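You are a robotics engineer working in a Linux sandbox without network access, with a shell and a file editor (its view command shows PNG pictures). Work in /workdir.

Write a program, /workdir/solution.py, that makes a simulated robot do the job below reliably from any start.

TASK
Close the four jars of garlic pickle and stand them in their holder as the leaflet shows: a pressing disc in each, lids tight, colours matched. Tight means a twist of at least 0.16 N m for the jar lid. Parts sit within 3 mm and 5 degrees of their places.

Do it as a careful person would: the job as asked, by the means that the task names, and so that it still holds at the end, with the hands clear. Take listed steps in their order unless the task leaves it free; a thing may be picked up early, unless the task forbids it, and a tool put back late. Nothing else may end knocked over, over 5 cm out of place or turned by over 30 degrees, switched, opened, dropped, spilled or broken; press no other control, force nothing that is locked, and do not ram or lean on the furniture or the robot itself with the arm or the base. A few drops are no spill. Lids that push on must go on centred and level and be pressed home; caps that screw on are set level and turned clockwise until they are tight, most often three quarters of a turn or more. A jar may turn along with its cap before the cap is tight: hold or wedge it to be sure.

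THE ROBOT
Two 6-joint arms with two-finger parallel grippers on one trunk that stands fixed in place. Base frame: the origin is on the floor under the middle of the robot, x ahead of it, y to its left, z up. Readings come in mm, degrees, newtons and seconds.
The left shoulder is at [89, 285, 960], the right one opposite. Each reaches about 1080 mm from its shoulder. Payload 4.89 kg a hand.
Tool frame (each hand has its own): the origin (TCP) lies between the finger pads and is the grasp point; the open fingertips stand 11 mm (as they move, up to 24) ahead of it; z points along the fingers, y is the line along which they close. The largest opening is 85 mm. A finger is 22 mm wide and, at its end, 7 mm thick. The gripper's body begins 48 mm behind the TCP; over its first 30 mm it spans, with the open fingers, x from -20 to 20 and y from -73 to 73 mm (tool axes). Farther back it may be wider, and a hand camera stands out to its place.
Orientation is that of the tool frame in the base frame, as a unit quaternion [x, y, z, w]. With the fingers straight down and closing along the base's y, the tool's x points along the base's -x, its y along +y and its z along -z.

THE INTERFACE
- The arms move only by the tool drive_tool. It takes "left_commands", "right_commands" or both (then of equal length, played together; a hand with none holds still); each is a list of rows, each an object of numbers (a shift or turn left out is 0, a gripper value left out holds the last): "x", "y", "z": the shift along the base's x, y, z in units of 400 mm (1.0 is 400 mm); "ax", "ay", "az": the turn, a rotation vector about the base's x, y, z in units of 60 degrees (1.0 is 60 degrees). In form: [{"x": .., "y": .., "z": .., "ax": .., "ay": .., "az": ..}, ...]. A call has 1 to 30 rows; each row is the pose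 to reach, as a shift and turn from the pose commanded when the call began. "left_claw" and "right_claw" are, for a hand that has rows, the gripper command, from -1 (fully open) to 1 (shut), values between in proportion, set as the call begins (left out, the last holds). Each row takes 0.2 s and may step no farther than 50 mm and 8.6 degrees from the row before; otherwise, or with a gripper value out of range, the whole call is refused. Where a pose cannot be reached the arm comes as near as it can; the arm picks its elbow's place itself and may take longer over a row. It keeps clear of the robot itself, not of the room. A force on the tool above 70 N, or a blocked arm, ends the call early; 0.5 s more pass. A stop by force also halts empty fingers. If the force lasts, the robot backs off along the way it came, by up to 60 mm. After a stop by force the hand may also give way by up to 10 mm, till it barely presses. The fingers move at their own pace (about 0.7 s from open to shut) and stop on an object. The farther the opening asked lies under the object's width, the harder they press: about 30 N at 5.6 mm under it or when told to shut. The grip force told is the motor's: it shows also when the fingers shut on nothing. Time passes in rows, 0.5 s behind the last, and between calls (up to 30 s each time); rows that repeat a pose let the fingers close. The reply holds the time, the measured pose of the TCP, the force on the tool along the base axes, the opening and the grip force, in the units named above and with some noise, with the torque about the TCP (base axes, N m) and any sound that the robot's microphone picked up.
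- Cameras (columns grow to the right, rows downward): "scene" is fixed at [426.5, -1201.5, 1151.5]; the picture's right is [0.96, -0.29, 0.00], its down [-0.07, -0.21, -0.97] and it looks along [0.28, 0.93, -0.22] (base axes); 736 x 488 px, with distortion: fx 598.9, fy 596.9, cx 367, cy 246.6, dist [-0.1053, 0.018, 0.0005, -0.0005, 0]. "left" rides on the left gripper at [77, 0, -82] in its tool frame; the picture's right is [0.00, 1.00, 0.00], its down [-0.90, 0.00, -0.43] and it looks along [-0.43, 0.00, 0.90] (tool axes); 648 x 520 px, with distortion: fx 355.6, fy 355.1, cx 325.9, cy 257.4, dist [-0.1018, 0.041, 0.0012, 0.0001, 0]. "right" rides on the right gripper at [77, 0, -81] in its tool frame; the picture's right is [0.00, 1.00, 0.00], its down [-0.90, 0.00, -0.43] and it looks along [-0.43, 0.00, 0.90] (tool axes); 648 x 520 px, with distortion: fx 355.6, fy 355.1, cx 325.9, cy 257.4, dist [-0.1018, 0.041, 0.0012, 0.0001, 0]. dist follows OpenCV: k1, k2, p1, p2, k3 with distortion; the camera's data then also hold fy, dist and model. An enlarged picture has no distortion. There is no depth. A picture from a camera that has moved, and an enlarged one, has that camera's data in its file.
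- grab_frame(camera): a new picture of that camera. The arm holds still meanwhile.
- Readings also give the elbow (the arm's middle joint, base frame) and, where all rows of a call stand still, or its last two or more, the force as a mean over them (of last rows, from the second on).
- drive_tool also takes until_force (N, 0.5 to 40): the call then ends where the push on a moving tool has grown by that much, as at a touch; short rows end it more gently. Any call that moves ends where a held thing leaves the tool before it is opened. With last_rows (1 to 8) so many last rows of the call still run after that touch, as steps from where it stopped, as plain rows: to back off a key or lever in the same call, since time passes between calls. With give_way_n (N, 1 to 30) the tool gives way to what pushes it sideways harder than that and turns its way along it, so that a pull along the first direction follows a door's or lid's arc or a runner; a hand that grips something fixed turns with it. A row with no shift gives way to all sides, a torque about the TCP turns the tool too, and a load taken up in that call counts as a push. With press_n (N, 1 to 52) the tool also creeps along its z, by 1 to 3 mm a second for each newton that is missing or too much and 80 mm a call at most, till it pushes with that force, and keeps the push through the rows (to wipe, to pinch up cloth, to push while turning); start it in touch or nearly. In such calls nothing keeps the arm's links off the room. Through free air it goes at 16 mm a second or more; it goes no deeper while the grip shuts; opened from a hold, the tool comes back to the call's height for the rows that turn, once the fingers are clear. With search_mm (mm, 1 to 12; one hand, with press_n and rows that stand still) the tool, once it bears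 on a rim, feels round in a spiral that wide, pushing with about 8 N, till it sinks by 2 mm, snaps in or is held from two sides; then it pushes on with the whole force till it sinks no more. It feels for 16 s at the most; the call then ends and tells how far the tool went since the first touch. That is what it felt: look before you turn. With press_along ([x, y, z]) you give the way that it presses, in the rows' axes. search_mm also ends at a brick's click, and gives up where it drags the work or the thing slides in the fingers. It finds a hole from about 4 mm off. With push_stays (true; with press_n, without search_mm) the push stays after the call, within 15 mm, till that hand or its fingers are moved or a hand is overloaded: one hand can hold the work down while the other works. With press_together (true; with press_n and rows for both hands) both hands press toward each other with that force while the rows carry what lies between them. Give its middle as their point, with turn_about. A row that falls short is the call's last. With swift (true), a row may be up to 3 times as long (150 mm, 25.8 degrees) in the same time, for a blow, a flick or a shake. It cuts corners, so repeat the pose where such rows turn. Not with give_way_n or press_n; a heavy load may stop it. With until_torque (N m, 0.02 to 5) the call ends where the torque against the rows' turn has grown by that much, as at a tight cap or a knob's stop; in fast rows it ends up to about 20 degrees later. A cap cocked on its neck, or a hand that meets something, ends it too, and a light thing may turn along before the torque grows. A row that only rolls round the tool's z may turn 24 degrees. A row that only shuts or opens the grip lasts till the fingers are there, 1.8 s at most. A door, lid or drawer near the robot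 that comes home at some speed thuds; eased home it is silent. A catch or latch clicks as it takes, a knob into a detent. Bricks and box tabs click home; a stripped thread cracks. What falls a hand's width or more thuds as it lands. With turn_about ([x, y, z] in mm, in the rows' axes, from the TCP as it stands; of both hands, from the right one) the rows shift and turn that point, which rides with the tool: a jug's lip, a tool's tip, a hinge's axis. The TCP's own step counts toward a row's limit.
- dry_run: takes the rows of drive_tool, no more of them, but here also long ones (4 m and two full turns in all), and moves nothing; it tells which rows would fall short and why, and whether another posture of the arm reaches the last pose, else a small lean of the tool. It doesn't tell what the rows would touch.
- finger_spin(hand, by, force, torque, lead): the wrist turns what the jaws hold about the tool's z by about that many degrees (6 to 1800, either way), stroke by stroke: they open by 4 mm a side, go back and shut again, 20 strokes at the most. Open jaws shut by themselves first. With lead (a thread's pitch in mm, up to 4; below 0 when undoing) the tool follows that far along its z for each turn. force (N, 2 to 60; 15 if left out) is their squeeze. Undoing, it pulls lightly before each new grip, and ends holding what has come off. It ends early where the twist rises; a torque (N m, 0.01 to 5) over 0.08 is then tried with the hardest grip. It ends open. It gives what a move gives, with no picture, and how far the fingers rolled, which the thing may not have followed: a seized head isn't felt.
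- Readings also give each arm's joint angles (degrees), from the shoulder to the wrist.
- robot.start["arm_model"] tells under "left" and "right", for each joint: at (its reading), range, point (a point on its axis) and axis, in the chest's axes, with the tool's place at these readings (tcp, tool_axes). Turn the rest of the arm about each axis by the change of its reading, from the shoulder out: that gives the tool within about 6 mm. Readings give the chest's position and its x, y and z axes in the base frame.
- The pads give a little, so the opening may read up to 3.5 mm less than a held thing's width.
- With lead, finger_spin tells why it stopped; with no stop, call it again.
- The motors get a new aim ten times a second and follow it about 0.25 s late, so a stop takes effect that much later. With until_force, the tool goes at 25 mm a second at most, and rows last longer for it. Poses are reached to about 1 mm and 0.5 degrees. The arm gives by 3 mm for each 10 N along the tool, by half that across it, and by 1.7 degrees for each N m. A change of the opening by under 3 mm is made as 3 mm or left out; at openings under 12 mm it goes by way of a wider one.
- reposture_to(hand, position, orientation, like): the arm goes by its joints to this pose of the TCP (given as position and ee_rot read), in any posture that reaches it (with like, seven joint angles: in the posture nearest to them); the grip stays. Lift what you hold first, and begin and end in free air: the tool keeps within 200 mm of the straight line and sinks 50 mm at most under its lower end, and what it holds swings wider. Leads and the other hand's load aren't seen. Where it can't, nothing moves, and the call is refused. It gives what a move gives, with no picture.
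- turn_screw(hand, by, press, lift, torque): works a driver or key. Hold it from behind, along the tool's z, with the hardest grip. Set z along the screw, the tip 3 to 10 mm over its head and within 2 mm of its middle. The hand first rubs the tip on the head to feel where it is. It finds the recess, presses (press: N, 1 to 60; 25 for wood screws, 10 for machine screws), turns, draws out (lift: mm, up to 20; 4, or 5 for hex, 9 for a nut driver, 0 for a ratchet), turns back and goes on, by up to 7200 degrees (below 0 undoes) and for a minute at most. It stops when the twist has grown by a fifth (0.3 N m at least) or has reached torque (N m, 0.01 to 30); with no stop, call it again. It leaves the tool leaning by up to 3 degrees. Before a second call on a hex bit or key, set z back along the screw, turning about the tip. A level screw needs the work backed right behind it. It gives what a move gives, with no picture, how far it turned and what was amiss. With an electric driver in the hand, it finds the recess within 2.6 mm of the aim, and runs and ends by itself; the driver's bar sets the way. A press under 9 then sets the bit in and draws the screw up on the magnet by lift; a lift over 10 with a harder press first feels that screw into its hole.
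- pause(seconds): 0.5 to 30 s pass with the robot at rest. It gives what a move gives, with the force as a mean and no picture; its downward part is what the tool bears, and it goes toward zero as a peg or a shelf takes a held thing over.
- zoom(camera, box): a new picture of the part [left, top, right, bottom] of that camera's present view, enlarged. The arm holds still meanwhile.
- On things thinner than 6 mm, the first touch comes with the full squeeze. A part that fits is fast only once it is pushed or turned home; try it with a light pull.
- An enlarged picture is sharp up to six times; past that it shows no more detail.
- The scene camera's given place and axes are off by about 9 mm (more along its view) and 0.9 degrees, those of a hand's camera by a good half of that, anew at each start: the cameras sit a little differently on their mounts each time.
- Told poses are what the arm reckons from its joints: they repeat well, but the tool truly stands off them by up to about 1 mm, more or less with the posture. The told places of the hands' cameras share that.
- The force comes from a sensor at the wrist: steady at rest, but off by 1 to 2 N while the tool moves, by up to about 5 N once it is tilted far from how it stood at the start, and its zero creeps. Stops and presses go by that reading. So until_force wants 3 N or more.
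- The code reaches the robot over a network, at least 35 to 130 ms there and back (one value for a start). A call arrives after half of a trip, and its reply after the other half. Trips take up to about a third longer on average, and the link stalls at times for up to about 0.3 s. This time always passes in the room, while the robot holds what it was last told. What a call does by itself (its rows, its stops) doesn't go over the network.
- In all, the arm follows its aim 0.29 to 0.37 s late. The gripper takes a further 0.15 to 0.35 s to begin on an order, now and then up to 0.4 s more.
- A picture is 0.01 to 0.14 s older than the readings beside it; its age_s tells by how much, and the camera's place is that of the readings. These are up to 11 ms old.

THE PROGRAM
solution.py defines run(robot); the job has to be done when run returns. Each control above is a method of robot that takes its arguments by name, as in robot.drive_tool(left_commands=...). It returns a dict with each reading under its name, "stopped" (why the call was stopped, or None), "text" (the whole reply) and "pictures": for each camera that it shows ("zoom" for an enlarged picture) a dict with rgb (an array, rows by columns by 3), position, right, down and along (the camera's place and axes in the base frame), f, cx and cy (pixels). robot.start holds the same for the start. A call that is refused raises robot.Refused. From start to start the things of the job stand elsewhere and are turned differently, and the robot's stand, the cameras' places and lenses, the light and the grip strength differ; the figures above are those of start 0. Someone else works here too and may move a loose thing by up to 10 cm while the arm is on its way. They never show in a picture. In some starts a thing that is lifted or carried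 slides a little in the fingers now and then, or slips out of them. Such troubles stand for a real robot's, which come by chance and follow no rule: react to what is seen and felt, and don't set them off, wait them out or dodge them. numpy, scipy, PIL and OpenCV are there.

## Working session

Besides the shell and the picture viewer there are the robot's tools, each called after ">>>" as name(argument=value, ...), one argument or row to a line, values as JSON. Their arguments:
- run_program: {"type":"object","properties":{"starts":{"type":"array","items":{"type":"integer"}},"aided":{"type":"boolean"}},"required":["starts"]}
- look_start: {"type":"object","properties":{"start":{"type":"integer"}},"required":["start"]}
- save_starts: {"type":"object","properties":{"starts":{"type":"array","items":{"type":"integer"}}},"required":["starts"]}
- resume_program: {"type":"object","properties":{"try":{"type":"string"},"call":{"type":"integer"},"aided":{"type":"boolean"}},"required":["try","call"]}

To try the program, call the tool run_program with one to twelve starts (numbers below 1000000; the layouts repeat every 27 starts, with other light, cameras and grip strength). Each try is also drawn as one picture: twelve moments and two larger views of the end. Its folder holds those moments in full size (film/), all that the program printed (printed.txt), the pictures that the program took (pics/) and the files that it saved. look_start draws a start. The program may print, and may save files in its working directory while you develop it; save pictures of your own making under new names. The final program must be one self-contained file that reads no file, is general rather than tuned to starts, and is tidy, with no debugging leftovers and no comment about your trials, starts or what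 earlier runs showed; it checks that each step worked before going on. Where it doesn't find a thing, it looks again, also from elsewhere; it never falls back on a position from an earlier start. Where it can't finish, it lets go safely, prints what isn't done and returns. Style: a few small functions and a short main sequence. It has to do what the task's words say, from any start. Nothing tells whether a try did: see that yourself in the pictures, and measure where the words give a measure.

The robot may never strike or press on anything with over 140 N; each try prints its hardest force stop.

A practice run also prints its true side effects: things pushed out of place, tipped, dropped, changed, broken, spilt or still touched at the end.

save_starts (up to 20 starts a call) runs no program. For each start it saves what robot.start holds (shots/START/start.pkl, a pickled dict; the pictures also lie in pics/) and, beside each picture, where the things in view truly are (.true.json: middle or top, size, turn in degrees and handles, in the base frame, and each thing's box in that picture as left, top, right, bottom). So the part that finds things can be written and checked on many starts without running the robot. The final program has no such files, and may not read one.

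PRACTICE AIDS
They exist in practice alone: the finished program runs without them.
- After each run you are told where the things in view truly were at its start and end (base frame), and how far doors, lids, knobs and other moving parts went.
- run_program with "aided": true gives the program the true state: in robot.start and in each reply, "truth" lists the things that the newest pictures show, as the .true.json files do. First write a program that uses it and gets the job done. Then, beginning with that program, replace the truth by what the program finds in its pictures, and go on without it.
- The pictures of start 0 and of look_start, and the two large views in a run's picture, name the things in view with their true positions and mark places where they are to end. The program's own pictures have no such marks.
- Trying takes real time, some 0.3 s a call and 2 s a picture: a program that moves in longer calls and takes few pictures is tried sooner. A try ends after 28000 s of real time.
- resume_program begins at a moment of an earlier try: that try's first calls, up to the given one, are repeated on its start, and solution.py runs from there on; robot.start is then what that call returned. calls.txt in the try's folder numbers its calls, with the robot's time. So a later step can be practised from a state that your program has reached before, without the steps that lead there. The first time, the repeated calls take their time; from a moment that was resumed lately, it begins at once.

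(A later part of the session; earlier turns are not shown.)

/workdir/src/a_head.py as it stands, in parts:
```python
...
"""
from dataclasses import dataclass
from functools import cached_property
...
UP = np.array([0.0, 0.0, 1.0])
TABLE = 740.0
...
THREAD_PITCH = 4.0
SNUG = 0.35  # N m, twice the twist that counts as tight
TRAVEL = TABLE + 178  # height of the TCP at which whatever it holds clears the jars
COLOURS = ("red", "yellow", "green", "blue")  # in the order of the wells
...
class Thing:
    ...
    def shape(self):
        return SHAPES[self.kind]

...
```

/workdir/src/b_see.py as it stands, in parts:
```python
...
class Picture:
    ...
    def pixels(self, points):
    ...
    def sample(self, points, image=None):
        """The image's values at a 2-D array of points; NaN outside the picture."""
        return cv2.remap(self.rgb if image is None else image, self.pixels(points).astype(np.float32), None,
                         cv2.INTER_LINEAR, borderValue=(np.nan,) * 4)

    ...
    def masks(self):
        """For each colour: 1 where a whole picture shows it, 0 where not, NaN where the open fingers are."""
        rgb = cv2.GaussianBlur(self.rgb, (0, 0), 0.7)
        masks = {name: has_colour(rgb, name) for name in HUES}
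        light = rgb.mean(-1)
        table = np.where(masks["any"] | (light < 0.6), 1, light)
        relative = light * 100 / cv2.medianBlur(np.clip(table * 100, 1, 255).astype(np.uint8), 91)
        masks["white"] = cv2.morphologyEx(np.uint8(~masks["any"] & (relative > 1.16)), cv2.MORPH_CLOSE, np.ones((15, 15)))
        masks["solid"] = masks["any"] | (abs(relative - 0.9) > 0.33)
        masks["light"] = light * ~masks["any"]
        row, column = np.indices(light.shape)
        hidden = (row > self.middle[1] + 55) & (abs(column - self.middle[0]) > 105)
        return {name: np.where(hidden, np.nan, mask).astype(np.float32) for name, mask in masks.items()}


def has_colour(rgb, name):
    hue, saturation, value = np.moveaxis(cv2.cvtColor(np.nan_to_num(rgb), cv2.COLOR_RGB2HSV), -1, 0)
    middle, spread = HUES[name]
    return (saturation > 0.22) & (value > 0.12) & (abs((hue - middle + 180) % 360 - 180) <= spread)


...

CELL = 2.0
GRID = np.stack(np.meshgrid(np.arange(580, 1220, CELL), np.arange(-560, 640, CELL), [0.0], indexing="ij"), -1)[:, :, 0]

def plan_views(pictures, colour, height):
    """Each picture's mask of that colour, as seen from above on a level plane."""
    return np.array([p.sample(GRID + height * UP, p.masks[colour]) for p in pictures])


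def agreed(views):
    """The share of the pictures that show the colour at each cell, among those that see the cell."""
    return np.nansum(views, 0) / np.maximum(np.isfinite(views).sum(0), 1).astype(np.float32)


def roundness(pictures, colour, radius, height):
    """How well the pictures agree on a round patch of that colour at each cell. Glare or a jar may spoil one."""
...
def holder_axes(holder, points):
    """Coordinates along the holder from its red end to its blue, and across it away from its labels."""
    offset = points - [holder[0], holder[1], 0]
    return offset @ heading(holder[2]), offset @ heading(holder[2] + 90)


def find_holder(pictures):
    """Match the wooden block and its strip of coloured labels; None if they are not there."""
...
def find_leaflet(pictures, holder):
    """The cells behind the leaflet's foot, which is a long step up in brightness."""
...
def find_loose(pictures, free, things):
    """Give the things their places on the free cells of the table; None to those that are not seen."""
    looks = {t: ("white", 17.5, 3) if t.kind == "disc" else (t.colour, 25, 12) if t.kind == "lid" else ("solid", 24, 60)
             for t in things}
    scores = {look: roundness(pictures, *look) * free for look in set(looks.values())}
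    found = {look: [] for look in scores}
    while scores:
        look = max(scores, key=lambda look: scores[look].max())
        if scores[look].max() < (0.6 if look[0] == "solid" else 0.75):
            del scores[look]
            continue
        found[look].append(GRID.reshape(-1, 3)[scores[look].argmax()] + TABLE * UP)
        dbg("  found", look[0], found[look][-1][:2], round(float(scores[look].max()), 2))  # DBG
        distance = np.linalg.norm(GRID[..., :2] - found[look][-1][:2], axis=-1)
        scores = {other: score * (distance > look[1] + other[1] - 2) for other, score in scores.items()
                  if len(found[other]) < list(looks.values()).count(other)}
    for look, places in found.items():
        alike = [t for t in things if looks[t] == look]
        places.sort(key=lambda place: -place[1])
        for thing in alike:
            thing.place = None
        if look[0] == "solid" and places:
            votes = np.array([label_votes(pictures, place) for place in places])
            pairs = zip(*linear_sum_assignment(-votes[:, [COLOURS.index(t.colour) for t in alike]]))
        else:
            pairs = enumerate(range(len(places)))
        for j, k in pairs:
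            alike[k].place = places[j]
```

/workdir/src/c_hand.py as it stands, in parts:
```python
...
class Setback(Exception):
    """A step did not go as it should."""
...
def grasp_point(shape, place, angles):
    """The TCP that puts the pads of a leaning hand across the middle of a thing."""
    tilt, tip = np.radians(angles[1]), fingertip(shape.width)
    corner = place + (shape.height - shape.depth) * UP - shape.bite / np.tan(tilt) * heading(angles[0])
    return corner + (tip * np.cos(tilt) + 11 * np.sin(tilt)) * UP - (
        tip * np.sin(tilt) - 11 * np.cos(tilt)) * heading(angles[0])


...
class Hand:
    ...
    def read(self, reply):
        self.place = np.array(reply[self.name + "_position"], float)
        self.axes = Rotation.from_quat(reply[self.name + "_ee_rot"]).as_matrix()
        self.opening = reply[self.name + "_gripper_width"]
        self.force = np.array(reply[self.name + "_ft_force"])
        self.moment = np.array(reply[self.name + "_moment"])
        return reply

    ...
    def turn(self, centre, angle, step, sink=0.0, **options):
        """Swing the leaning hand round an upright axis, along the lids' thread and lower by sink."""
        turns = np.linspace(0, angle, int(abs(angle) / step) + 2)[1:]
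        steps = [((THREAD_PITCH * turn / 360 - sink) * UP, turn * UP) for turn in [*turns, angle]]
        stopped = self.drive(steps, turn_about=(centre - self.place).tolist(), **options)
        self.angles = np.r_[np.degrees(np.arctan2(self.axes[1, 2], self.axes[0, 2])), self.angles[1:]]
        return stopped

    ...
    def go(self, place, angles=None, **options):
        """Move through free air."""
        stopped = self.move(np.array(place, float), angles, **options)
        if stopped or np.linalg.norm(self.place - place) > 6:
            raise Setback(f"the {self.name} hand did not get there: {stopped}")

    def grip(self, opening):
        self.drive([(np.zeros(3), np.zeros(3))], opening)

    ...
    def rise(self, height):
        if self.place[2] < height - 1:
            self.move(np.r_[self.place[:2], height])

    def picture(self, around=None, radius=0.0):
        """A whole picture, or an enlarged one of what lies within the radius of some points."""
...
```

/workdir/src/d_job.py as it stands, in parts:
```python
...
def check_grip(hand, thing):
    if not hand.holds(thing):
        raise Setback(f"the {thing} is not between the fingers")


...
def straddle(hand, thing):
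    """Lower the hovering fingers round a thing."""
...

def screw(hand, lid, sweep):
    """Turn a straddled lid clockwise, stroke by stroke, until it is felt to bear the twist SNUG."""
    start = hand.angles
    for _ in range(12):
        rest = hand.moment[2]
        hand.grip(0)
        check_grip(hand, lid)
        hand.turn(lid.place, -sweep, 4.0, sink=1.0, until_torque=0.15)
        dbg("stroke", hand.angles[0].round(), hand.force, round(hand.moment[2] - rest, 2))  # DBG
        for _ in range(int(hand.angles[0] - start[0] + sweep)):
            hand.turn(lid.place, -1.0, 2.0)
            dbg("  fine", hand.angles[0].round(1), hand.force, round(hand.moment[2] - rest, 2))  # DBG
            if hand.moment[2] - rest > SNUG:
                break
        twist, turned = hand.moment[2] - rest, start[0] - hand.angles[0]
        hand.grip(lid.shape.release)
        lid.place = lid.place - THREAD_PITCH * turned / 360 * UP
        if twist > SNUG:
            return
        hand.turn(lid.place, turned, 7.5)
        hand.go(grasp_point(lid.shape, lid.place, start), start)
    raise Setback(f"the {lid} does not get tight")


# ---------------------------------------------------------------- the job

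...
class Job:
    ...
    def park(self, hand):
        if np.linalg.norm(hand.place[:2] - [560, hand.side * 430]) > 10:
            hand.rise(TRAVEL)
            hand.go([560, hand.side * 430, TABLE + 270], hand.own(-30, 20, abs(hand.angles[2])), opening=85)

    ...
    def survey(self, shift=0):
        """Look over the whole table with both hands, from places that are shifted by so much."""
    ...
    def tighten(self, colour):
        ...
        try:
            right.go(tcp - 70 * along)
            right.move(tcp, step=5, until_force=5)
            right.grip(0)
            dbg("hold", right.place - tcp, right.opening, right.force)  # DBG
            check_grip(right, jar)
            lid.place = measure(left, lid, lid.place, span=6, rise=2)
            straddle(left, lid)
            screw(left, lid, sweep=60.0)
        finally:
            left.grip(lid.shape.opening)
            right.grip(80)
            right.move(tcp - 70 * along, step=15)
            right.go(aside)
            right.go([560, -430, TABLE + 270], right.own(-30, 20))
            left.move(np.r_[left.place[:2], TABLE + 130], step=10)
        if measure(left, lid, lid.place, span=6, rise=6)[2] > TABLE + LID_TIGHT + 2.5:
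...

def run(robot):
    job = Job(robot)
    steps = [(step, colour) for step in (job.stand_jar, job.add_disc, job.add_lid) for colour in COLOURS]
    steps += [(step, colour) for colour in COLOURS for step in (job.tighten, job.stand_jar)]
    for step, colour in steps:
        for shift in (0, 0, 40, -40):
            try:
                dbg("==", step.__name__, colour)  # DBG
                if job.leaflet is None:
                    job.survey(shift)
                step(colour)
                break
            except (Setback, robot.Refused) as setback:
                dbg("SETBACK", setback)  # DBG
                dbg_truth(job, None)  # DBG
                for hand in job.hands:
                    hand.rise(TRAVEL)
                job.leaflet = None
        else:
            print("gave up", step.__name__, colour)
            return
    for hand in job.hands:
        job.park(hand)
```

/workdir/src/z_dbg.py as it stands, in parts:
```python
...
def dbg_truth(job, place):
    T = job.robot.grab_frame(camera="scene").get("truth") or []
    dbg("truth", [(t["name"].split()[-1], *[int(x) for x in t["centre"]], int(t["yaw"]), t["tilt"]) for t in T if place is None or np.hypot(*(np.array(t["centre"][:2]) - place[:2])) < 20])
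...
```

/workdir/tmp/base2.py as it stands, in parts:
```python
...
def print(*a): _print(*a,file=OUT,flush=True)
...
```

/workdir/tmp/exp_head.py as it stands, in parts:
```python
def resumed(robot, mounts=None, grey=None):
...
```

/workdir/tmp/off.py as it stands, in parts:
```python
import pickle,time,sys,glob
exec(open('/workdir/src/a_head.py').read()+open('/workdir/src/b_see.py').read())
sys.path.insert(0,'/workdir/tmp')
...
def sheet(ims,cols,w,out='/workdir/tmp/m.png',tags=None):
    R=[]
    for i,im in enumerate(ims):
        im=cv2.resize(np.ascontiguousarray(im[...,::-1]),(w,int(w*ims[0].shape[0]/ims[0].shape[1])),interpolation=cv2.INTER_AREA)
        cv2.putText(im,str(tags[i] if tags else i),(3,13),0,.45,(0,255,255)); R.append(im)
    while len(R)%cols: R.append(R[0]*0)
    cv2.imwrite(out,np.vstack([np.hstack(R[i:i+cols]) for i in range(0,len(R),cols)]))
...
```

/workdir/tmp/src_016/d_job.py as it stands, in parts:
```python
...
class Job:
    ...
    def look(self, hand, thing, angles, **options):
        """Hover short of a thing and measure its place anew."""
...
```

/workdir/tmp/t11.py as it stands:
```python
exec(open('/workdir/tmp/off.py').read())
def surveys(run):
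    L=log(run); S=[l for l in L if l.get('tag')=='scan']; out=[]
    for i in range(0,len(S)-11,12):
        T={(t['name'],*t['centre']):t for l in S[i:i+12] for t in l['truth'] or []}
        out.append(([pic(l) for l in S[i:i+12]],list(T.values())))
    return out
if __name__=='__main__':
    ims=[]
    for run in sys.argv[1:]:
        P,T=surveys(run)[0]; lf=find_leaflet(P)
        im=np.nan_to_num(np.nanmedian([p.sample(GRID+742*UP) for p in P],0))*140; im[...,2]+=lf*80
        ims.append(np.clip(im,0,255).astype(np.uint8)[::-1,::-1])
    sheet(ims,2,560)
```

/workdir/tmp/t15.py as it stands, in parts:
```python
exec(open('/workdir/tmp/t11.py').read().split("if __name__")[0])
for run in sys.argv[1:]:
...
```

```bash
cd /workdir; sed -n 168,177p runs/018_start7/out.txt | cut -c1-150; sed -n 392,402p runs/018_start7/calls.txt | cut -c1-160; cat tmp/expb.sh tmp/exp_head.py
```

```text
531 plan -0.9 left [-46.  25. 180.] [-46.  25. 180.]
534 look#119 c375 red capped jar [862.9 154.6 746. ] moved [ 0.5 -0.7  0. ] s 0.79 err [-0.1 -0.4  0. ] tilt 0 yaw -107
541 held#120 c379 red capped jar [863.2 154.5 746. ] moved [ 0.3 -0.1  0. ] s 0.81 err [ 0.2 -0.5  0. ] tilt 0 yaw -107
547 held#121 c383 red capped jar [671.2  30.1 855.2] moved [ 0.4  0.3 -0.2] s 0.84 err [0.2 0.1 0.2] tilt 0 yaw -106
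551 down red capped jar [ 0.6 -0.1  0.3] [ 1.4  1.4 -1.2]
556 look#122 c389 red capped jar [669.8  29.5 740. ] moved [-0.2 -0.5  0. ] s 0.84 err [-0.2 -0.5  0. ] tilt 0 yaw -107
559 look#123 c392 red lid [669.9  29.7 813.6] moved [0.1 0.2 2.9] s 0.84 err [-0.1 -0.3  0.6] tilt 0 yaw -73
575 hold [ 0.8 -0.2 -0.1] 51.4 [-0.4  1.   0.8]
575 look#124 c398 red lid [670.   29.7 813.5] moved [ 0.1  0.  -0.1] s 0.79 err [ 0.  -0.3  0.5] tilt 0 yaw -73
584 stroke -125.0 [ 0.7 -0.2  1.8] 0.2
392 558.6 s zoom
393 563.6 s drive_tool
394 567.5 s drive_tool
395 569.2 s drive_tool
396 573.0 s drive_tool
397 575.1 s drive_tool
398 575.1 s zoom
399 576.3 s drive_tool
400 578.1 s drive_tool
401 580.0 s drive_tool
402 584.1 s drive_tool
#!/bin/bash
# practice build: sources + a test routine
cd /workdir; cat src/[a-z]_*.py tmp/exp_head.py $1 > solution.py; python3 -m py_compile solution.py; rm -rf __pycache__

def resumed(robot, mounts=None, grey=None):
    s = robot.start
    s.setdefault("chest position", [0, 0, 960])
    s.setdefault("arm_model", {n: {"point": [[89, y, 0]]} for n, y in (("left", 285), ("right", -285))})
    job = Job(robot)
    for i, h in enumerate(job.hands):
        z = h.axes[:, 2]; az = np.degrees(np.arctan2(z[1], z[0])); tilt = np.degrees(np.arccos(-z[2]))
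        roll = min(range(-180, 181), key=lambda r: abs(orientation([az, tilt, r]) - h.axes).sum())
        h.angles = np.array([az, tilt, h.side * 180.0 if abs(roll) > 175 else roll])
        if mounts: h.mount = np.array(mounts[i])
    return job
def jars(robot):
    T = robot.grab_frame(camera="scene")["truth"]
    return [(t["name"].split()[-1], *[int(x) for x in t["centre"]], t["tilt"]) for t in T if t["name"].endswith("jar")]
```

```bash
cd /workdir; cat > tmp/e12.py <<'E'
def _run(robot):
    job = resumed(robot); left, right = job.hands
    lid = Thing("lid", "red", np.array([670., 29.7, 813.]))
    left.picture()
    def rep(tag):
        r = robot.pause(seconds=0.5); left.read(r); right.read(r)
        mr = right.moment[2] + np.cross(right.place - lid.place, right.force)[2] / 1000
        ml = left.moment[2] + np.cross(left.place - lid.place, left.force)[2] / 1000
        print(f"{tag} az {left.angles[0]:.1f} L {left.moment[2]:.2f} ({ml:.2f}) R {right.moment[2]:.2f} ({mr:.2f}) F {left.force} {right.force} roll R {np.degrees(np.arctan2(right.axes[1,2],right.axes[0,2])):.1f}")
    start = left.angles
    rep("start"); straddle(left, lid); rep("straddled")
    total = 0
    for k in range(7):
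        left.grip(0); 
        if k in (0, 5, 6): rep("grip")
        if k == 0:
            for _ in range(3): left.turn(lid.place, -20, 4.0, sink=0.33); rep("turn")
        elif k < 5: left.turn(lid.place, -60, 4.0, sink=1.0); rep("stroke")
        elif k == 5:
            left.turn(lid.place, -24, 4.0, sink=1.0); rep("part")
            for _ in range(9): left.turn(lid.place, -4, 4.0); rep("  step")
        else:
            for _ in range(5):
                left.turn(lid.place, -1.5, 4.0); rep("  fine")
                if left.moment[2] > 1.0: break
        turned = start[0] - left.angles[0]
        left.grip(lid.shape.release)
        if k in (0, 5, 6): rep("open")
        lid.place = lid.place - THREAD_PITCH * turned / 360 * UP
        left.turn(lid.place, turned, 7.5); left.go(grasp_point(lid.shape, lid.place, start), start)
    dbg_truth(job, lid.place)
E
./tmp/expb.sh tmp/e12.py
```

```text
(no output)
```

>>> resume_program(
  try="018_start7",
  call=398,
  aided=true,
)

```text
start 7: the program ran to its end; ended at 698 s after 84 calls; force stops 0; side effects: pickle jar red is still touched; picture: runs/022_start7/film.png
truly, at the start (base frame, mm): wooden jar holder middle [867.0, 46.0, 752.0], turned -83.0 degrees; pickle jar middle [860.0, -160.0, 779.0], turned -110.0 degrees; pressing disc middle [836.0, -348.0, 749.0], turned -102.0 degrees; pickle jar middle [729.0, 351.0, 779.0], turned -107.0 degrees; pressing disc middle [847.0, 469.0, 749.0], turned -103.0 degrees; pickle jar middle [790.0, 265.0, 779.0], turned -119.0 degrees; pressing disc middle [949.0, -317.0, 749.0], turned -123.0 degrees; pickle jar middle [762.0, -275.0, 779.0], turned -47.0 degrees; pressing disc middle [819.0, 341.0, 749.0], turned -73.0 degrees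; jar lid middle [982.0, 138.0, 747.0], turned -73.0 degrees; jar lid middle [859.0, -261.0, 747.0], turned -91.0 degrees; jar lid middle [951.0, -205.0, 747.0], turned -96.0 degrees; jar lid middle [952.0, 250.0, 747.0], turned -92.0 degrees
truly, at the end (base frame, mm): wooden jar holder middle [867.0, 47.0, 752.0], turned -83.0 degrees; pickle jar middle [670.0, 30.0, 780.0], turned -107.0 degrees; pressing disc middle [888.0, -58.0, 815.0], turned -101.0 degrees; pickle jar middle [871.0, 84.0, 785.0], turned -131.0 degrees; pressing disc middle [671.0, 31.0, 809.0], turned -101.0 degrees; pickle jar middle [880.0, 12.0, 785.0], turned -135.0 degrees; pickle jar middle [888.0, -59.0, 785.0], turned -47.0 degrees; pressing disc middle [872.0, 83.0, 815.0], turned -73.0 degrees; jar lid middle [670.0, 30.0, 816.0], turned -73.0 degrees; jar lid middle [871.0, 84.0, 826.0], turned -91.0 degrees; jar lid middle [880.0, 12.0, 826.0], turned -96.0 degrees; jar lid middle [888.0, -59.0, 826.0], turned -92.0 degrees
 1.7  1.4 -1.3] [0.5 0.8 1.1] roll R 79.9
turn az -85.9 L -0.07 (-0.08) R -0.13 (-0.13) F [1.4 0.8 2.1] [0.3 1.2 0.8] roll R 79.7
turn az -106.0 L -0.03 (-0.04) R -0.08 (-0.09) F [2.1 0.3 1.9] [-0.8  0.6  0.7] roll R 79.9
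turn az -126.0 L 0.04 (0.03) R -0.11 (-0.11) F [ 1.1 -0.5  1.7] [-0.6  1.4  1.2] roll R 79.9
open az -126.0 L 0.01 (0.01) R -0.08 (-0.08) F [ 0.7  1.  -1.2] [0.6 1.6 1.1] roll R 79.9
stroke az -126.0 L 0.05 (0.04) R -0.07 (-0.07) F [ 1.2 -0.7  2.5] [-0.4  2.2  0.8] roll R 79.9
stroke az -126.0 L 0.03 (0.02) R -0.10 (-0.10) F [ 1.6 -0.2  2. ] [-0.4  2.   1. ] roll R 79.9
stroke az -125.9 L 0.04 (0.03) R -0.08 (-0.09) F [ 1.6 -0.3  2.4] [-0.9  2.   0.6] roll R 79.9
stroke az -125.4 L 0.05 (0.05) R -0.08 (-0.09) F [ 0.5 -0.3  2.5] [-1.1  1.4  0.8] roll R 79.8
grip az -65.3 L -0.11 (-0.12) R -0.04 (-0.04) F [1.2 1.9 1.9] [0.  0.6 0.8] roll R 79.9
part az -88.8 L -0.02 (-0.04) R -0.13 (-0.14) F [3.3 1.8 3.1] [-0.9  0.8  0.7] roll R 79.6
  step az -93.2 L -0.06 (-0.06) R -0.12 (-0.12) F [1.  2.4 3.9] [0.8 0.8 0.7] roll R 79.8
  step az -97.2 L -0.03 (-0.03) R -0.09 (-0.09) F [0.8 2.6 4. ] [-0.3  1.2  0.7] roll R 79.8
  step az -101.3 L 0.02 (0.02) R -0.18 (-0.18) F [1.4 2.2 3.1] [0.8 1.4 0.5] roll R 79.7
  step az -105.0 L 0.03 (0.03) R -0.17 (-0.16) F [1.  1.4 2.5] [1.2 0.1 0.6] roll R 79.6
  step az -109.2 L 0.12 (0.12) R -0.27 (-0.27) F [1.4 1.4 1.4] [-0.4  0.6  0.7] roll R 79.5
  step az -112.8 L 0.19 (0.18) R -0.26 (-0.26) F [3.1 1.4 1.3] [-0.7  0.9  0.9] roll R 79.3
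  step az -116.9 L 0.24 (0.23) R -0.33 (-0.33) F [1.2 0.1 2.4] [0.1 1.3 0.9] roll R 79.5
  step az -120.9 L 0.30 (0.30) R -0.35 (-0.35) F [1.5 0.7 2. ] [-0.5  1.2  0.8] roll R 79.4
  step az -124.8 L 0.32 (0.32) R -0.34 (-0.34) F [-0.1  0.2  2.2] [-0.4  1.8  0.9] roll R 79.4
open az -124.8 L 0.01 (0.01) R -0.13 (-0.13) F [ 0.8  0.6 -1.3] [0.  1.5 1.2] roll R 79.9
grip az -65.3 L -0.26 (-0.28) R -0.04 (-0.05) F [2.7 3.3 1. ] [-1.6  0.1  0.7] roll R 80.0
  fine az -66.3 L 0.10 (0.08) R -0.41 (-0.41) F [2.9 2.3 1.3] [0.6 1.2 0.8] roll R 79.4
  fine az -68.3 L 0.17 (0.16) R -0.42 (-0.42) F [1.9 2.3 0.9] [0.  0.7 0.7] roll R 79.3
  fine az -69.2 L 0.43 (0.42) R -0.71 (-0.72) F [2.4 1.4 1.9] [-1.   1.3  1.2] roll R 79.1
  fine az -71.0 L 0.43 (0.42) R -0.71 (-0.71) F [1.6 0.6 1.4] [0.2 1.1 0.9] roll R 78.8
  fine az -72.5 L 0.45 (0.44) R -0.74 (-0.74) F [1.5 1.5 1.4] [0.1 1.  1. ] roll R 78.8
open az -72.5 L -0.14 (-0.15) R -0.11 (-0.11) F [ 1.7  2.  -0.8] [0.  1.9 0.6] roll R 79.9
```

```bash
cd /workdir; grep -B4 -A2 SETBACK runs/018_start7/out.txt | cut -c1-260 | head -24; grep -B3 -A1 SETBACK runs/018_start13/out.txt | cut -c1-260 | head -12; cat > tmp/t17.py <<'E'
exec(open('/workdir/tmp/t11.py').read().split("if __name__")[0])
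ims=[]
for run in sys.argv[1:]:
    P,T=surveys(run)[0]
    print([(t['name'].split()[-1],*map(int,t['centre'][:2])) for t in T if t['name'][-3:] in('jar','lid')])
    im=np.nan_to_num(np.nanmedian([p.sample(GRID+742*UP) for p in P],0))*140
    ims.append(np.clip(im,0,255).astype(np.uint8)[::-1,::-1])
    sc=roundness(P,'solid',24,60); ims.append(np.repeat(np.clip(sc*300,0,255).astype(np.uint8)[::-1,::-1,None],3,2))
sheet(ims,2,560)
E
python3 tmp/t17.py 018_start18 018_start9 2>/dev/null
```

```text
70   found solid [ 762. -274.] 0.73
70 survey#19 [('jar', 'yellow', 728, 352), ('jar', 'green', 790, 264), ('jar', 'blue', 762, -274), ('disc', 'red', 846, 468), ('disc', 'yellow', 818, 340), ('disc', 'green', 950, -316), ('disc', 'blue', 838, -348), ('lid', 'red', 982, 138), ('lid', 'yellow', 8
70 plan -1.1 left [-46.  25. 180.]
80 look#20 c49 red jar [868.2 147.6 746. ] moved [ 6.2 -6.   0. ] s 0.39 err [  78.2 -117.4    6. ] tilt 0 yaw -119
80 SETBACK the red jar is not where it should be
80 truth [('holder', 867, 46, 752, -83, 0), ('jar', 860, -160, 779, -110, 0), ('disc', 836, -348, 749, -102, 0), ('jar', 729, 351, 779, -107, 0), ('disc', 847, 469, 749, -103, 0), ('jar', 790, 265, 779, -119, 0), ('disc', 949, -317, 749, -123, 0), ('jar', 762,
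80 == stand_jar red
--
106   found solid [ 762. -274.] 0.71
106 survey#32 [('jar', 'yellow', 728, 350), ('jar', 'green', 790, 266), ('jar', 'blue', 762, -274), ('disc', 'red', 846, 470), ('disc', 'yellow', 818, 340), ('disc', 'green', 950, -316), ('disc', 'blue', 838, -348), ('lid', 'red', 982, 138), ('lid', 'yellow', 
106 plan -1.1 left [-46.  25. 180.]
116 look#33 c78 red jar [868.1 148.2 746. ] moved [ 6.1 -5.4  0. ] s 0.38 err [  78.1 -116.8    6. ] tilt 0 yaw -119
116 SETBACK the red jar is not where it should be
116 truth [('holder', 867, 46, 752, -83, 0), ('jar', 860, -160, 779, -110, 0), ('disc', 836, -348, 749, -102, 0), ('jar', 729, 351, 779, -107, 0), ('disc', 847, 469, 749, -103, 0), ('jar', 790, 265, 779, -119, 0), ('disc', 949, -317, 749, -123, 0), ('jar', 762
116 == stand_jar red
--
176 look#50 c123 red jar [862.7 153.5 746. ] moved [-0.3  0.6  0. ] s 0.63 err [ 0.7 -1.5  0. ] tilt 0 yaw -109
176 == stand_jar yellow
176 plan -2.9 left [-46.  25. 180.] [-70.  25. 180.]
184 look#51 c127 yellow jar [725.8 360.9 740. ] moved [-4.2 10.9  0. ] s 0.21 err [-11.2 -50.1   0. ] tilt 0 yaw -107
189 SETBACK the yellow jar is not where it should be
189 truth [('holder', 867, 46, 752, -83, 0), ('jar', 862, 155, 785, -109, 0), ('disc', 836, -348, 749, -102, 0), ('jar', 737, 411, 779, -107, 0), ('disc', 847, 469, 749, -103, 0), ('jar', 790, 265, 779, -119, 0), ('disc', 949, -317, 749, -123, 0), ('jar', 762,
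189 == stand_jar yellow
72 survey#19 [('jar', 'yellow', 790, 350), ('jar', 'green', 754, 224), ('jar', 'blue', 836, -250), ('disc', 'red', 854, 456), ('disc', 'yellow', 962, 452), ('disc', 'green', 742, -234), ('disc', 'blue', 858, -338), ('lid', 'red', 996, 268), ('lid', 'yellow', 9
72 plan 24.9 left [-86.  40. 180.]
83 look#20 c49 red jar [942.9 159.4 746. ] moved [-0.2 -1.4  0. ] s 0.36 err [188.9 -64.6   6. ] tilt 0 yaw -100
83 SETBACK the red jar is not where it should be
83 truth [('holder', 907, 58, 752, -106, 0), ('jar', 802, -157, 779, -129, 0), ('disc', 743, -233, 749, -105, 0), ('jar', 791, 349, 779, -88, 0), ('disc', 855, 455, 749, -118, 0), ('jar', 754, 224, 779, -100, 0), ('disc', 857, -339, 749, -111, 0), ('jar', 836,
--
111 survey#32 [('jar', 'yellow', 790, 350), ('jar', 'green', 752, 224), ('jar', 'blue', 836, -250), ('disc', 'red', 854, 456), ('disc', 'yellow', 962, 454), ('disc', 'green', 744, -234), ('disc', 'blue', 858, -338), ('lid', 'red', 996, 268), ('lid', 'yellow', 
111 plan -1.1 left [-46.  25. 180.]
121 look#33 c78 red jar [948.6 153.9 746. ] moved [ 5.5 -6.9  0. ] s 0.40 err [194.6 -70.1   6. ] tilt 0 yaw -100
121 SETBACK the red jar is not where it should be
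121 truth [('holder', 907, 58, 752, -106, 0), ('jar', 802, -157, 779, -129, 0), ('disc', 743, -233, 749, -105, 0), ('jar', 791, 349, 779, -88, 0), ('disc', 855, 455, 749, -118, 0), ('jar', 754, 224, 779, -100, 0), ('disc', 857, -339, 749, -111, 0), ('jar', 836
[('jar', 835, -147), ('jar', 768, 355), ('jar', 869, 262), ('jar', 840, -240), ('lid', 943, 206), ('lid', 914, -262), ('lid', 941, -179), ('lid', 1056, 347)]
[('jar', 784, -151), ('jar', 730, 235), ('jar', 861, 265), ('jar', 752, -245), ('lid', 1010, 179), ('lid', 927, -256), ('lid', 902, -171), ('lid', 875, 344)]
```

View /workdir/tmp/m.png

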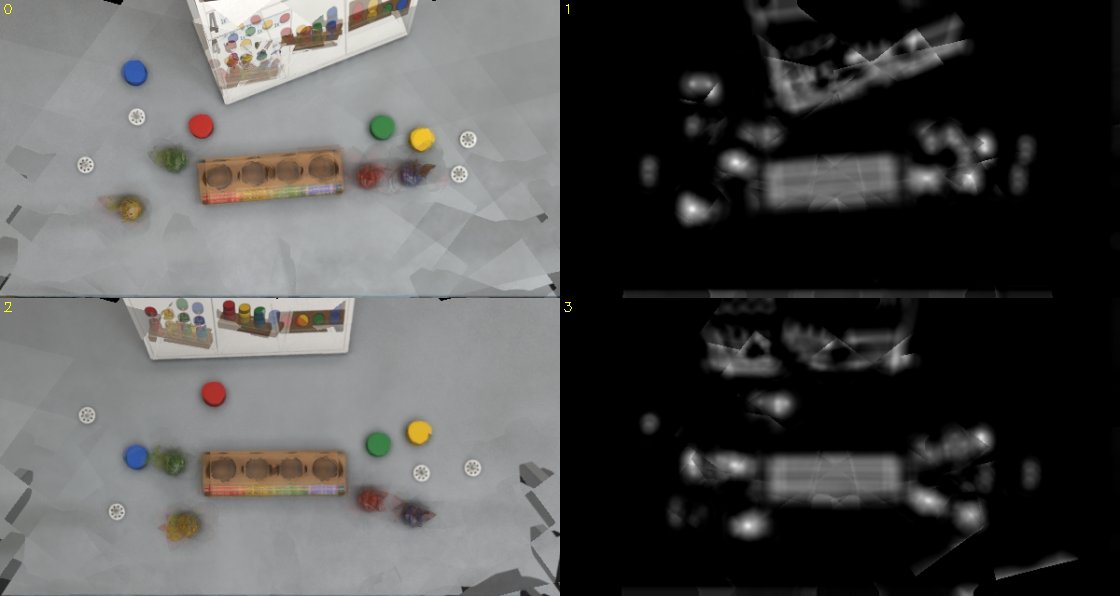

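```bash
cd /workdir; cat > tmp/t18.py <<'E'
exec(open('/workdir/tmp/t11.py').read().split("if __name__")[0])
def dbg(*a): pass
near=lambda c,r: np.linalg.norm(GRID[...,:2]-c[:2],axis=-1)<r
for run in sys.argv[1:]:
    P,T=surveys(run)[0]; h=find_holder(P); lf=find_leaflet(P,h); a,c=holder_axes(h,GRID); free=((abs(a)>160)|(abs(c+8)>56))&~lf
    s0=roundness(P,'solid',24,60)*free
    fill=cv2.blur(agreed(plan_views(P,'solid',TABLE+15)),(15,15))
    out=[]
    for sc in (s0, s0*fill, s0*(fill>0.8)):
        tr=[]
        for t in T:
            if t['name'].endswith('jar'): c=t['centre']; m=sc*near(c,25); k=m.argmax(); tr.append(f"{m.max():.2f}/{np.linalg.norm(GRID.reshape(-1,3)[k,:2]-c[:2]):.0f}"+(f"/{fill.flat[k]:.2f}" if sc is s0 else '')); sc=sc*~near(c,46) if sc is not s0 else sc
        for t in T:
            if t['name'][-3:] in('lid','jar'): sc=sc*~near(t['centre'],47)
        out.append(' '.join(tr)+f' F {sc.max():.2f}')
    print(run[3:],*out,sep=' | ')
E
python3 tmp/t18.py 018_start{0,3,4,7,9,13,18,19}
```

```text
_start0 | 0.76/1/0.98 0.77/1/0.97 0.82/2/0.86 0.84/0/0.71 F 0.48 | 0.75/1 0.76/1 0.71/1 0.60/0 F 0.30 | 0.76/1 0.77/1 0.82/2 0.55/8 F 0.37
_start3 | 0.80/2/0.98 0.73/4/0.98 0.75/2/0.96 0.67/6/0.71 F 0.47 | 0.79/2 0.72/4 0.72/2 0.50/4 F 0.21 | 0.80/2 0.73/4 0.75/2 0.51/8 F -0.00
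_start4 | 0.76/2/0.97 0.77/1/0.94 0.82/1/0.94 0.78/4/0.66 F 0.50 | 0.74/2 0.74/1 0.77/1 0.53/4 F 0.32 | 0.76/2 0.77/1 0.82/1 0.00/354 F 0.00
_start7 | 0.71/2/0.98 0.77/1/0.96 0.75/1/0.92 0.73/1/0.72 F 0.51 | 0.70/3 0.74/1 0.69/1 0.54/2 F 0.37 | 0.71/2 0.77/1 0.75/1 0.62/7 F 0.18
_start9 | 0.72/1/0.96 0.78/1/0.99 0.71/1/0.83 0.60/3/0.66 F 0.56 | 0.70/1 0.77/1 0.61/1 0.41/2 F 0.27 | 0.72/1 0.78/1 0.71/1 0.00/359 F 0.00
_start13 | 0.77/1/0.99 0.79/1/0.91 0.80/0/0.92 0.83/0/0.78 F 0.56 | 0.76/1 0.73/3 0.75/2 0.64/0 F 0.28 | 0.77/1 0.79/1 0.80/0 0.75/3 F 0.17
_start18 | 0.67/1/0.99 0.81/2/0.96 0.79/1/0.86 0.81/0/0.73 F 0.67 | 0.66/1 0.77/2 0.69/4 0.60/2 F 0.41 | 0.67/1 0.81/2 0.79/1 0.60/6 F 0.49
_start19 | 0.72/2/0.97 0.80/1/0.94 0.74/0/0.87 0.78/0/0.72 F 0.51 | 0.70/2 0.76/1 0.65/0 0.60/3 F 0.22 | 0.72/2 0.80/1 0.74/0 0.70/6 F 0.00
```

```bash
cd /workdir; cat > tmp/t19.py <<'E'
exec(open('/workdir/tmp/t11.py').read().split("if __name__")[0])
P,T=surveys('018_start9')[0]
c=np.array([752,-245,780.]); ims=[]; ms=[]
for p in P[6:]:
    u=p.pixels(c)
    if 0<u[0]<648 and 0<u[1]<520:
        f=lambda im: cv2.getRectSubPix(im.astype(np.float32),(120,120),tuple(map(float,u)))
        ims.append(np.clip(f(p.rgb)*140,0,255).astype(np.uint8)); ms.append(np.repeat((f(np.nan_to_num(p.masks['solid'],nan=.5))*255).astype(np.uint8)[...,None],3,2))
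sheet(ims+ms,len(ims),200)
E
python3 tmp/t19.py
```

```text
(no output)
```

View /workdir/tmp/m.png

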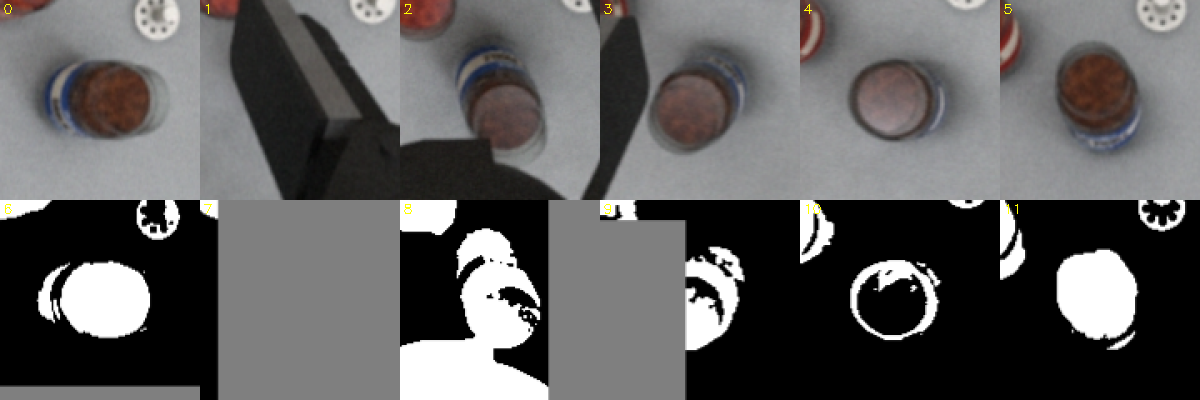

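```bash
cd /workdir; python3 - <<'E'
s=open('src/b_see.py').read()
s=s.replace('''        masks["solid"] = masks["any"] | (abs(relative - 0.9) > 0.33)
''','''        masks["solid"] = has_colour(cv2.GaussianBlur(rgb, (0, 0), 1.5), "any", TINT) | (abs(relative - 0.9) > 0.33)
''').replace('def has_colour(rgb, name):','def has_colour(rgb, name, least=0.22):').replace('(saturation > 0.22)','(saturation > least)')
open('src/b_see.py','w').write(s)
E
sed -i 's/^near=/TINT=float(sys.argv.pop(1))\nnear=/' tmp/t18.py; for t in 0.08 0.12; do python3 tmp/t18.py $t 018_start{0,3,4,7,9,13,18,19} > tmp/o$t.txt & done; wait; cut -d'|' -f1-3 tmp/o0.08.txt tmp/o0.12.txt
```

```text
_start0 | 0.71/1/1.00 0.67/4/1.00 0.79/1/1.00 0.82/0/0.91 F 0.51 | 0.71/1 0.67/4 0.79/1 0.75/0 F 0.30 
_start3 | 0.76/1/1.00 0.68/5/1.00 0.74/1/1.00 0.76/4/0.94 F 0.55 | 0.76/1 0.68/5 0.74/1 0.72/3 F 0.27 
_start4 | 0.71/2/1.00 0.68/3/1.00 0.78/2/1.00 0.82/1/0.96 F 0.52 | 0.71/2 0.68/3 0.78/2 0.79/1 F 0.37 
_start7 | 0.65/2/1.00 0.73/1/1.00 0.72/1/1.00 0.82/2/0.95 F 0.53 | 0.65/2 0.73/1 0.72/1 0.78/2 F 0.50 
_start9 | 0.67/1/1.00 0.70/3/1.00 0.71/1/1.00 0.77/2/0.95 F 0.57 | 0.67/1 0.70/3 0.71/1 0.74/2 F 0.36 
_start13 | 0.69/1/1.00 0.74/1/1.00 0.76/2/1.00 0.80/2/0.88 F 0.58 | 0.69/1 0.74/1 0.76/2 0.71/0 F 0.30 
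_start18 | 0.65/4/1.00 0.74/2/1.00 0.73/4/1.00 0.75/3/0.85 F 0.66 | 0.65/4 0.74/2 0.73/4 0.64/2 F 0.49 
_start19 | 0.66/2/1.00 0.75/1/1.00 0.78/0/1.00 0.84/2/0.96 F 0.52 | 0.66/2 0.75/1 0.78/0 0.80/2 F 0.33 
_start0 | 0.75/1/1.00 0.72/1/1.00 0.82/2/0.99 0.85/0/0.80 F 0.51 | 0.75/1 0.72/1 0.81/2 0.68/0 F 0.30 
_start3 | 0.79/2/1.00 0.70/5/1.00 0.76/2/0.99 0.73/4/0.85 F 0.56 | 0.79/2 0.70/5 0.75/2 0.62/3 F 0.24 
_start4 | 0.74/2/1.00 0.72/1/1.00 0.80/2/1.00 0.81/1/0.93 F 0.52 | 0.74/2 0.72/1 0.80/2 0.75/1 F 0.36 
_start7 | 0.69/2/1.00 0.75/1/1.00 0.75/1/0.99 0.80/2/0.94 F 0.51 | 0.69/2 0.75/1 0.74/1 0.75/2 F 0.47 
_start9 | 0.70/1/1.00 0.73/1/1.00 0.71/1/0.98 0.74/3/0.86 F 0.56 | 0.70/1 0.73/1 0.70/1 0.65/2 F 0.33 
_start13 | 0.74/1/1.00 0.76/1/1.00 0.79/2/0.99 0.81/2/0.83 F 0.57 | 0.74/1 0.76/1 0.78/2 0.69/0 F 0.29 
_start18 | 0.66/3/1.00 0.77/2/1.00 0.76/3/1.00 0.78/3/0.79 F 0.67 | 0.66/3 0.77/2 0.76/3 0.64/2 F 0.47 
_start19 | 0.69/2/1.00 0.77/1/1.00 0.79/0/1.00 0.83/2/0.90 F 0.51 | 0.69/2 0.77/1 0.79/0 0.75/3 F 0.30 
```

```bash
cd /workdir; python3 - <<'E'
s=open('src/b_see.py').read()
s=s.replace('"any", TINT)','"any", 0.1)')
s=s.replace('''    found = {look: [] for look in scores}
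''','''    if JAR_LOOK in scores:  # a jar reaches down to the table
        scores[JAR_LOOK] *= cv2.blur(agreed(plan_views(pictures, "solid", TABLE + 15)), (15, 15))
    found = {look: [] for look in scores}
''').replace('''else ("solid", 24, 60)
             for t in things}''','''else JAR_LOOK
             for t in things}''').replace('(0.6 if look[0] == "solid" else 0.75)','(0.53 if look == JAR_LOOK else 0.75)').replace('if look[0] == "solid" and places','if look == JAR_LOOK and places')
s=s.replace('CELL = 2.0\n','JAR_LOOK = ("solid", 24, 60)  # colour, radius and height of the round patch by which a jar is found\nCELL = 2.0\n')
open('src/b_see.py','w').write(s)

s=open('src/a_head.py').read()
s=s.replace("SNUG = 0.35  # N m, twice the twist that counts as tight","TIGHT = 0.16  # N m")
open('src/a_head.py','w').write(s)

s=open('src/c_hand.py').read()
s=s.replace('''        self.force = np.array(reply[self.name + "_ft_force"])
        self.moment = np.array(reply[self.name + "_moment"])
''','''        self.force = np.array(reply[self.name + "_ft_force"])  # DBG
        self.twists = {name: reply[name + "_moment"][2] for name in ("left", "right")}  # about the upright
''')
open('src/c_hand.py','w').write(s)

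s=open('src/d_job.py').read()
a=s.index('def screw'); b=s.index('# ---------------------------------------------------------------- the job')
s=s[:a]+'''def screw(hand, steady, lid, sweep):
    """Turn a straddled lid clockwise, stroke by stroke, until the hand that steadies its jar feels it go tight."""
    start, rest, twists = hand.angles, hand.twists[steady.name], [0.0]

    def is_tight():  # at the end of the thread the twist jumps, or else the fingers slip
        return twists[-1] > 3 * TIGHT or sum(twist > 1.5 * TIGHT for twist in twists) > 30

    for _ in range(12):
        hand.grip(0)
        check_grip(hand, lid)
        hand.turn(lid.place, -sweep, 4.0, sink=1.0, until_torque=0.15)
        dbg("stroke", hand.angles[0].round(), hand.force, round(rest - hand.twists[steady.name], 2))  # DBG
        for _ in range(int(hand.angles[0] - start[0] + sweep)):
            hand.turn(lid.place, -1.0, 2.0)
            twists.append(rest - hand.twists[steady.name])
            if is_tight():
                break
        dbg("  fine", hand.angles[0].round(1), " ".join(f"{t:.2f}" for t in twists[1:]))  # DBG
        turned = start[0] - hand.angles[0]
        hand.grip(lid.shape.release)
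        lid.place = lid.place - THREAD_PITCH * turned / 360 * UP
        if is_tight():
            return
        hand.turn(lid.place, turned, 7.5)
        hand.go(grasp_point(lid.shape, lid.place, start), start)
    raise Setback(f"the {lid} does not get tight")


'''+s[b:]
s=s.replace("screw(left, lid, sweep=60.0)","screw(left, right, lid, sweep=60.0)")
a=s.index('def run(robot)')
s=s[:a].rstrip()+'''

    def attempt(self, step, colour):
        """Do a step, and after a setback look over the table and try again. Tells why not, if it fails."""
        for shift in (0, 0, 40, -40, 0):
            try:
                dbg("==", step.__name__, colour)  # DBG
                if self.leaflet is None:
                    self.survey(shift)
                return step(colour)
            except (Setback, self.robot.Refused) as setback:
                dbg("SETBACK", setback)  # DBG
                dbg_truth(self, None)  # DBG
                reason, self.leaflet = str(setback), None
                for hand in self.hands:
                    hand.rise(TRAVEL)
        return reason


def run(robot):
    job = Job(robot)
    steps = [(step, colour) for step in (job.stand_jar, job.add_disc, job.add_lid) for colour in COLOURS]
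    steps += [(step, colour) for colour in COLOURS for step in (job.tighten, job.stand_jar)]
    while steps:
        reason = job.attempt(*steps[0])
        if reason:
            print(f"Stopped, because {reason}. Not done:")
            print(", ".join(f"{step.__name__.replace('_', ' ')} ({colour})" for step, colour in steps))
            break
        steps.pop(0)
    for hand in job.hands:
        with suppress(Setback, robot.Refused):
            job.park(hand)
'''
open('src/d_job.py','w').write(s)
s=open('src/a_head.py').read()
s=s.replace("from dataclasses","from contextlib import suppress\nfrom dataclasses")
open('src/a_head.py','w').write(s)
E
./build.sh
```

```text
825 solution.py
```

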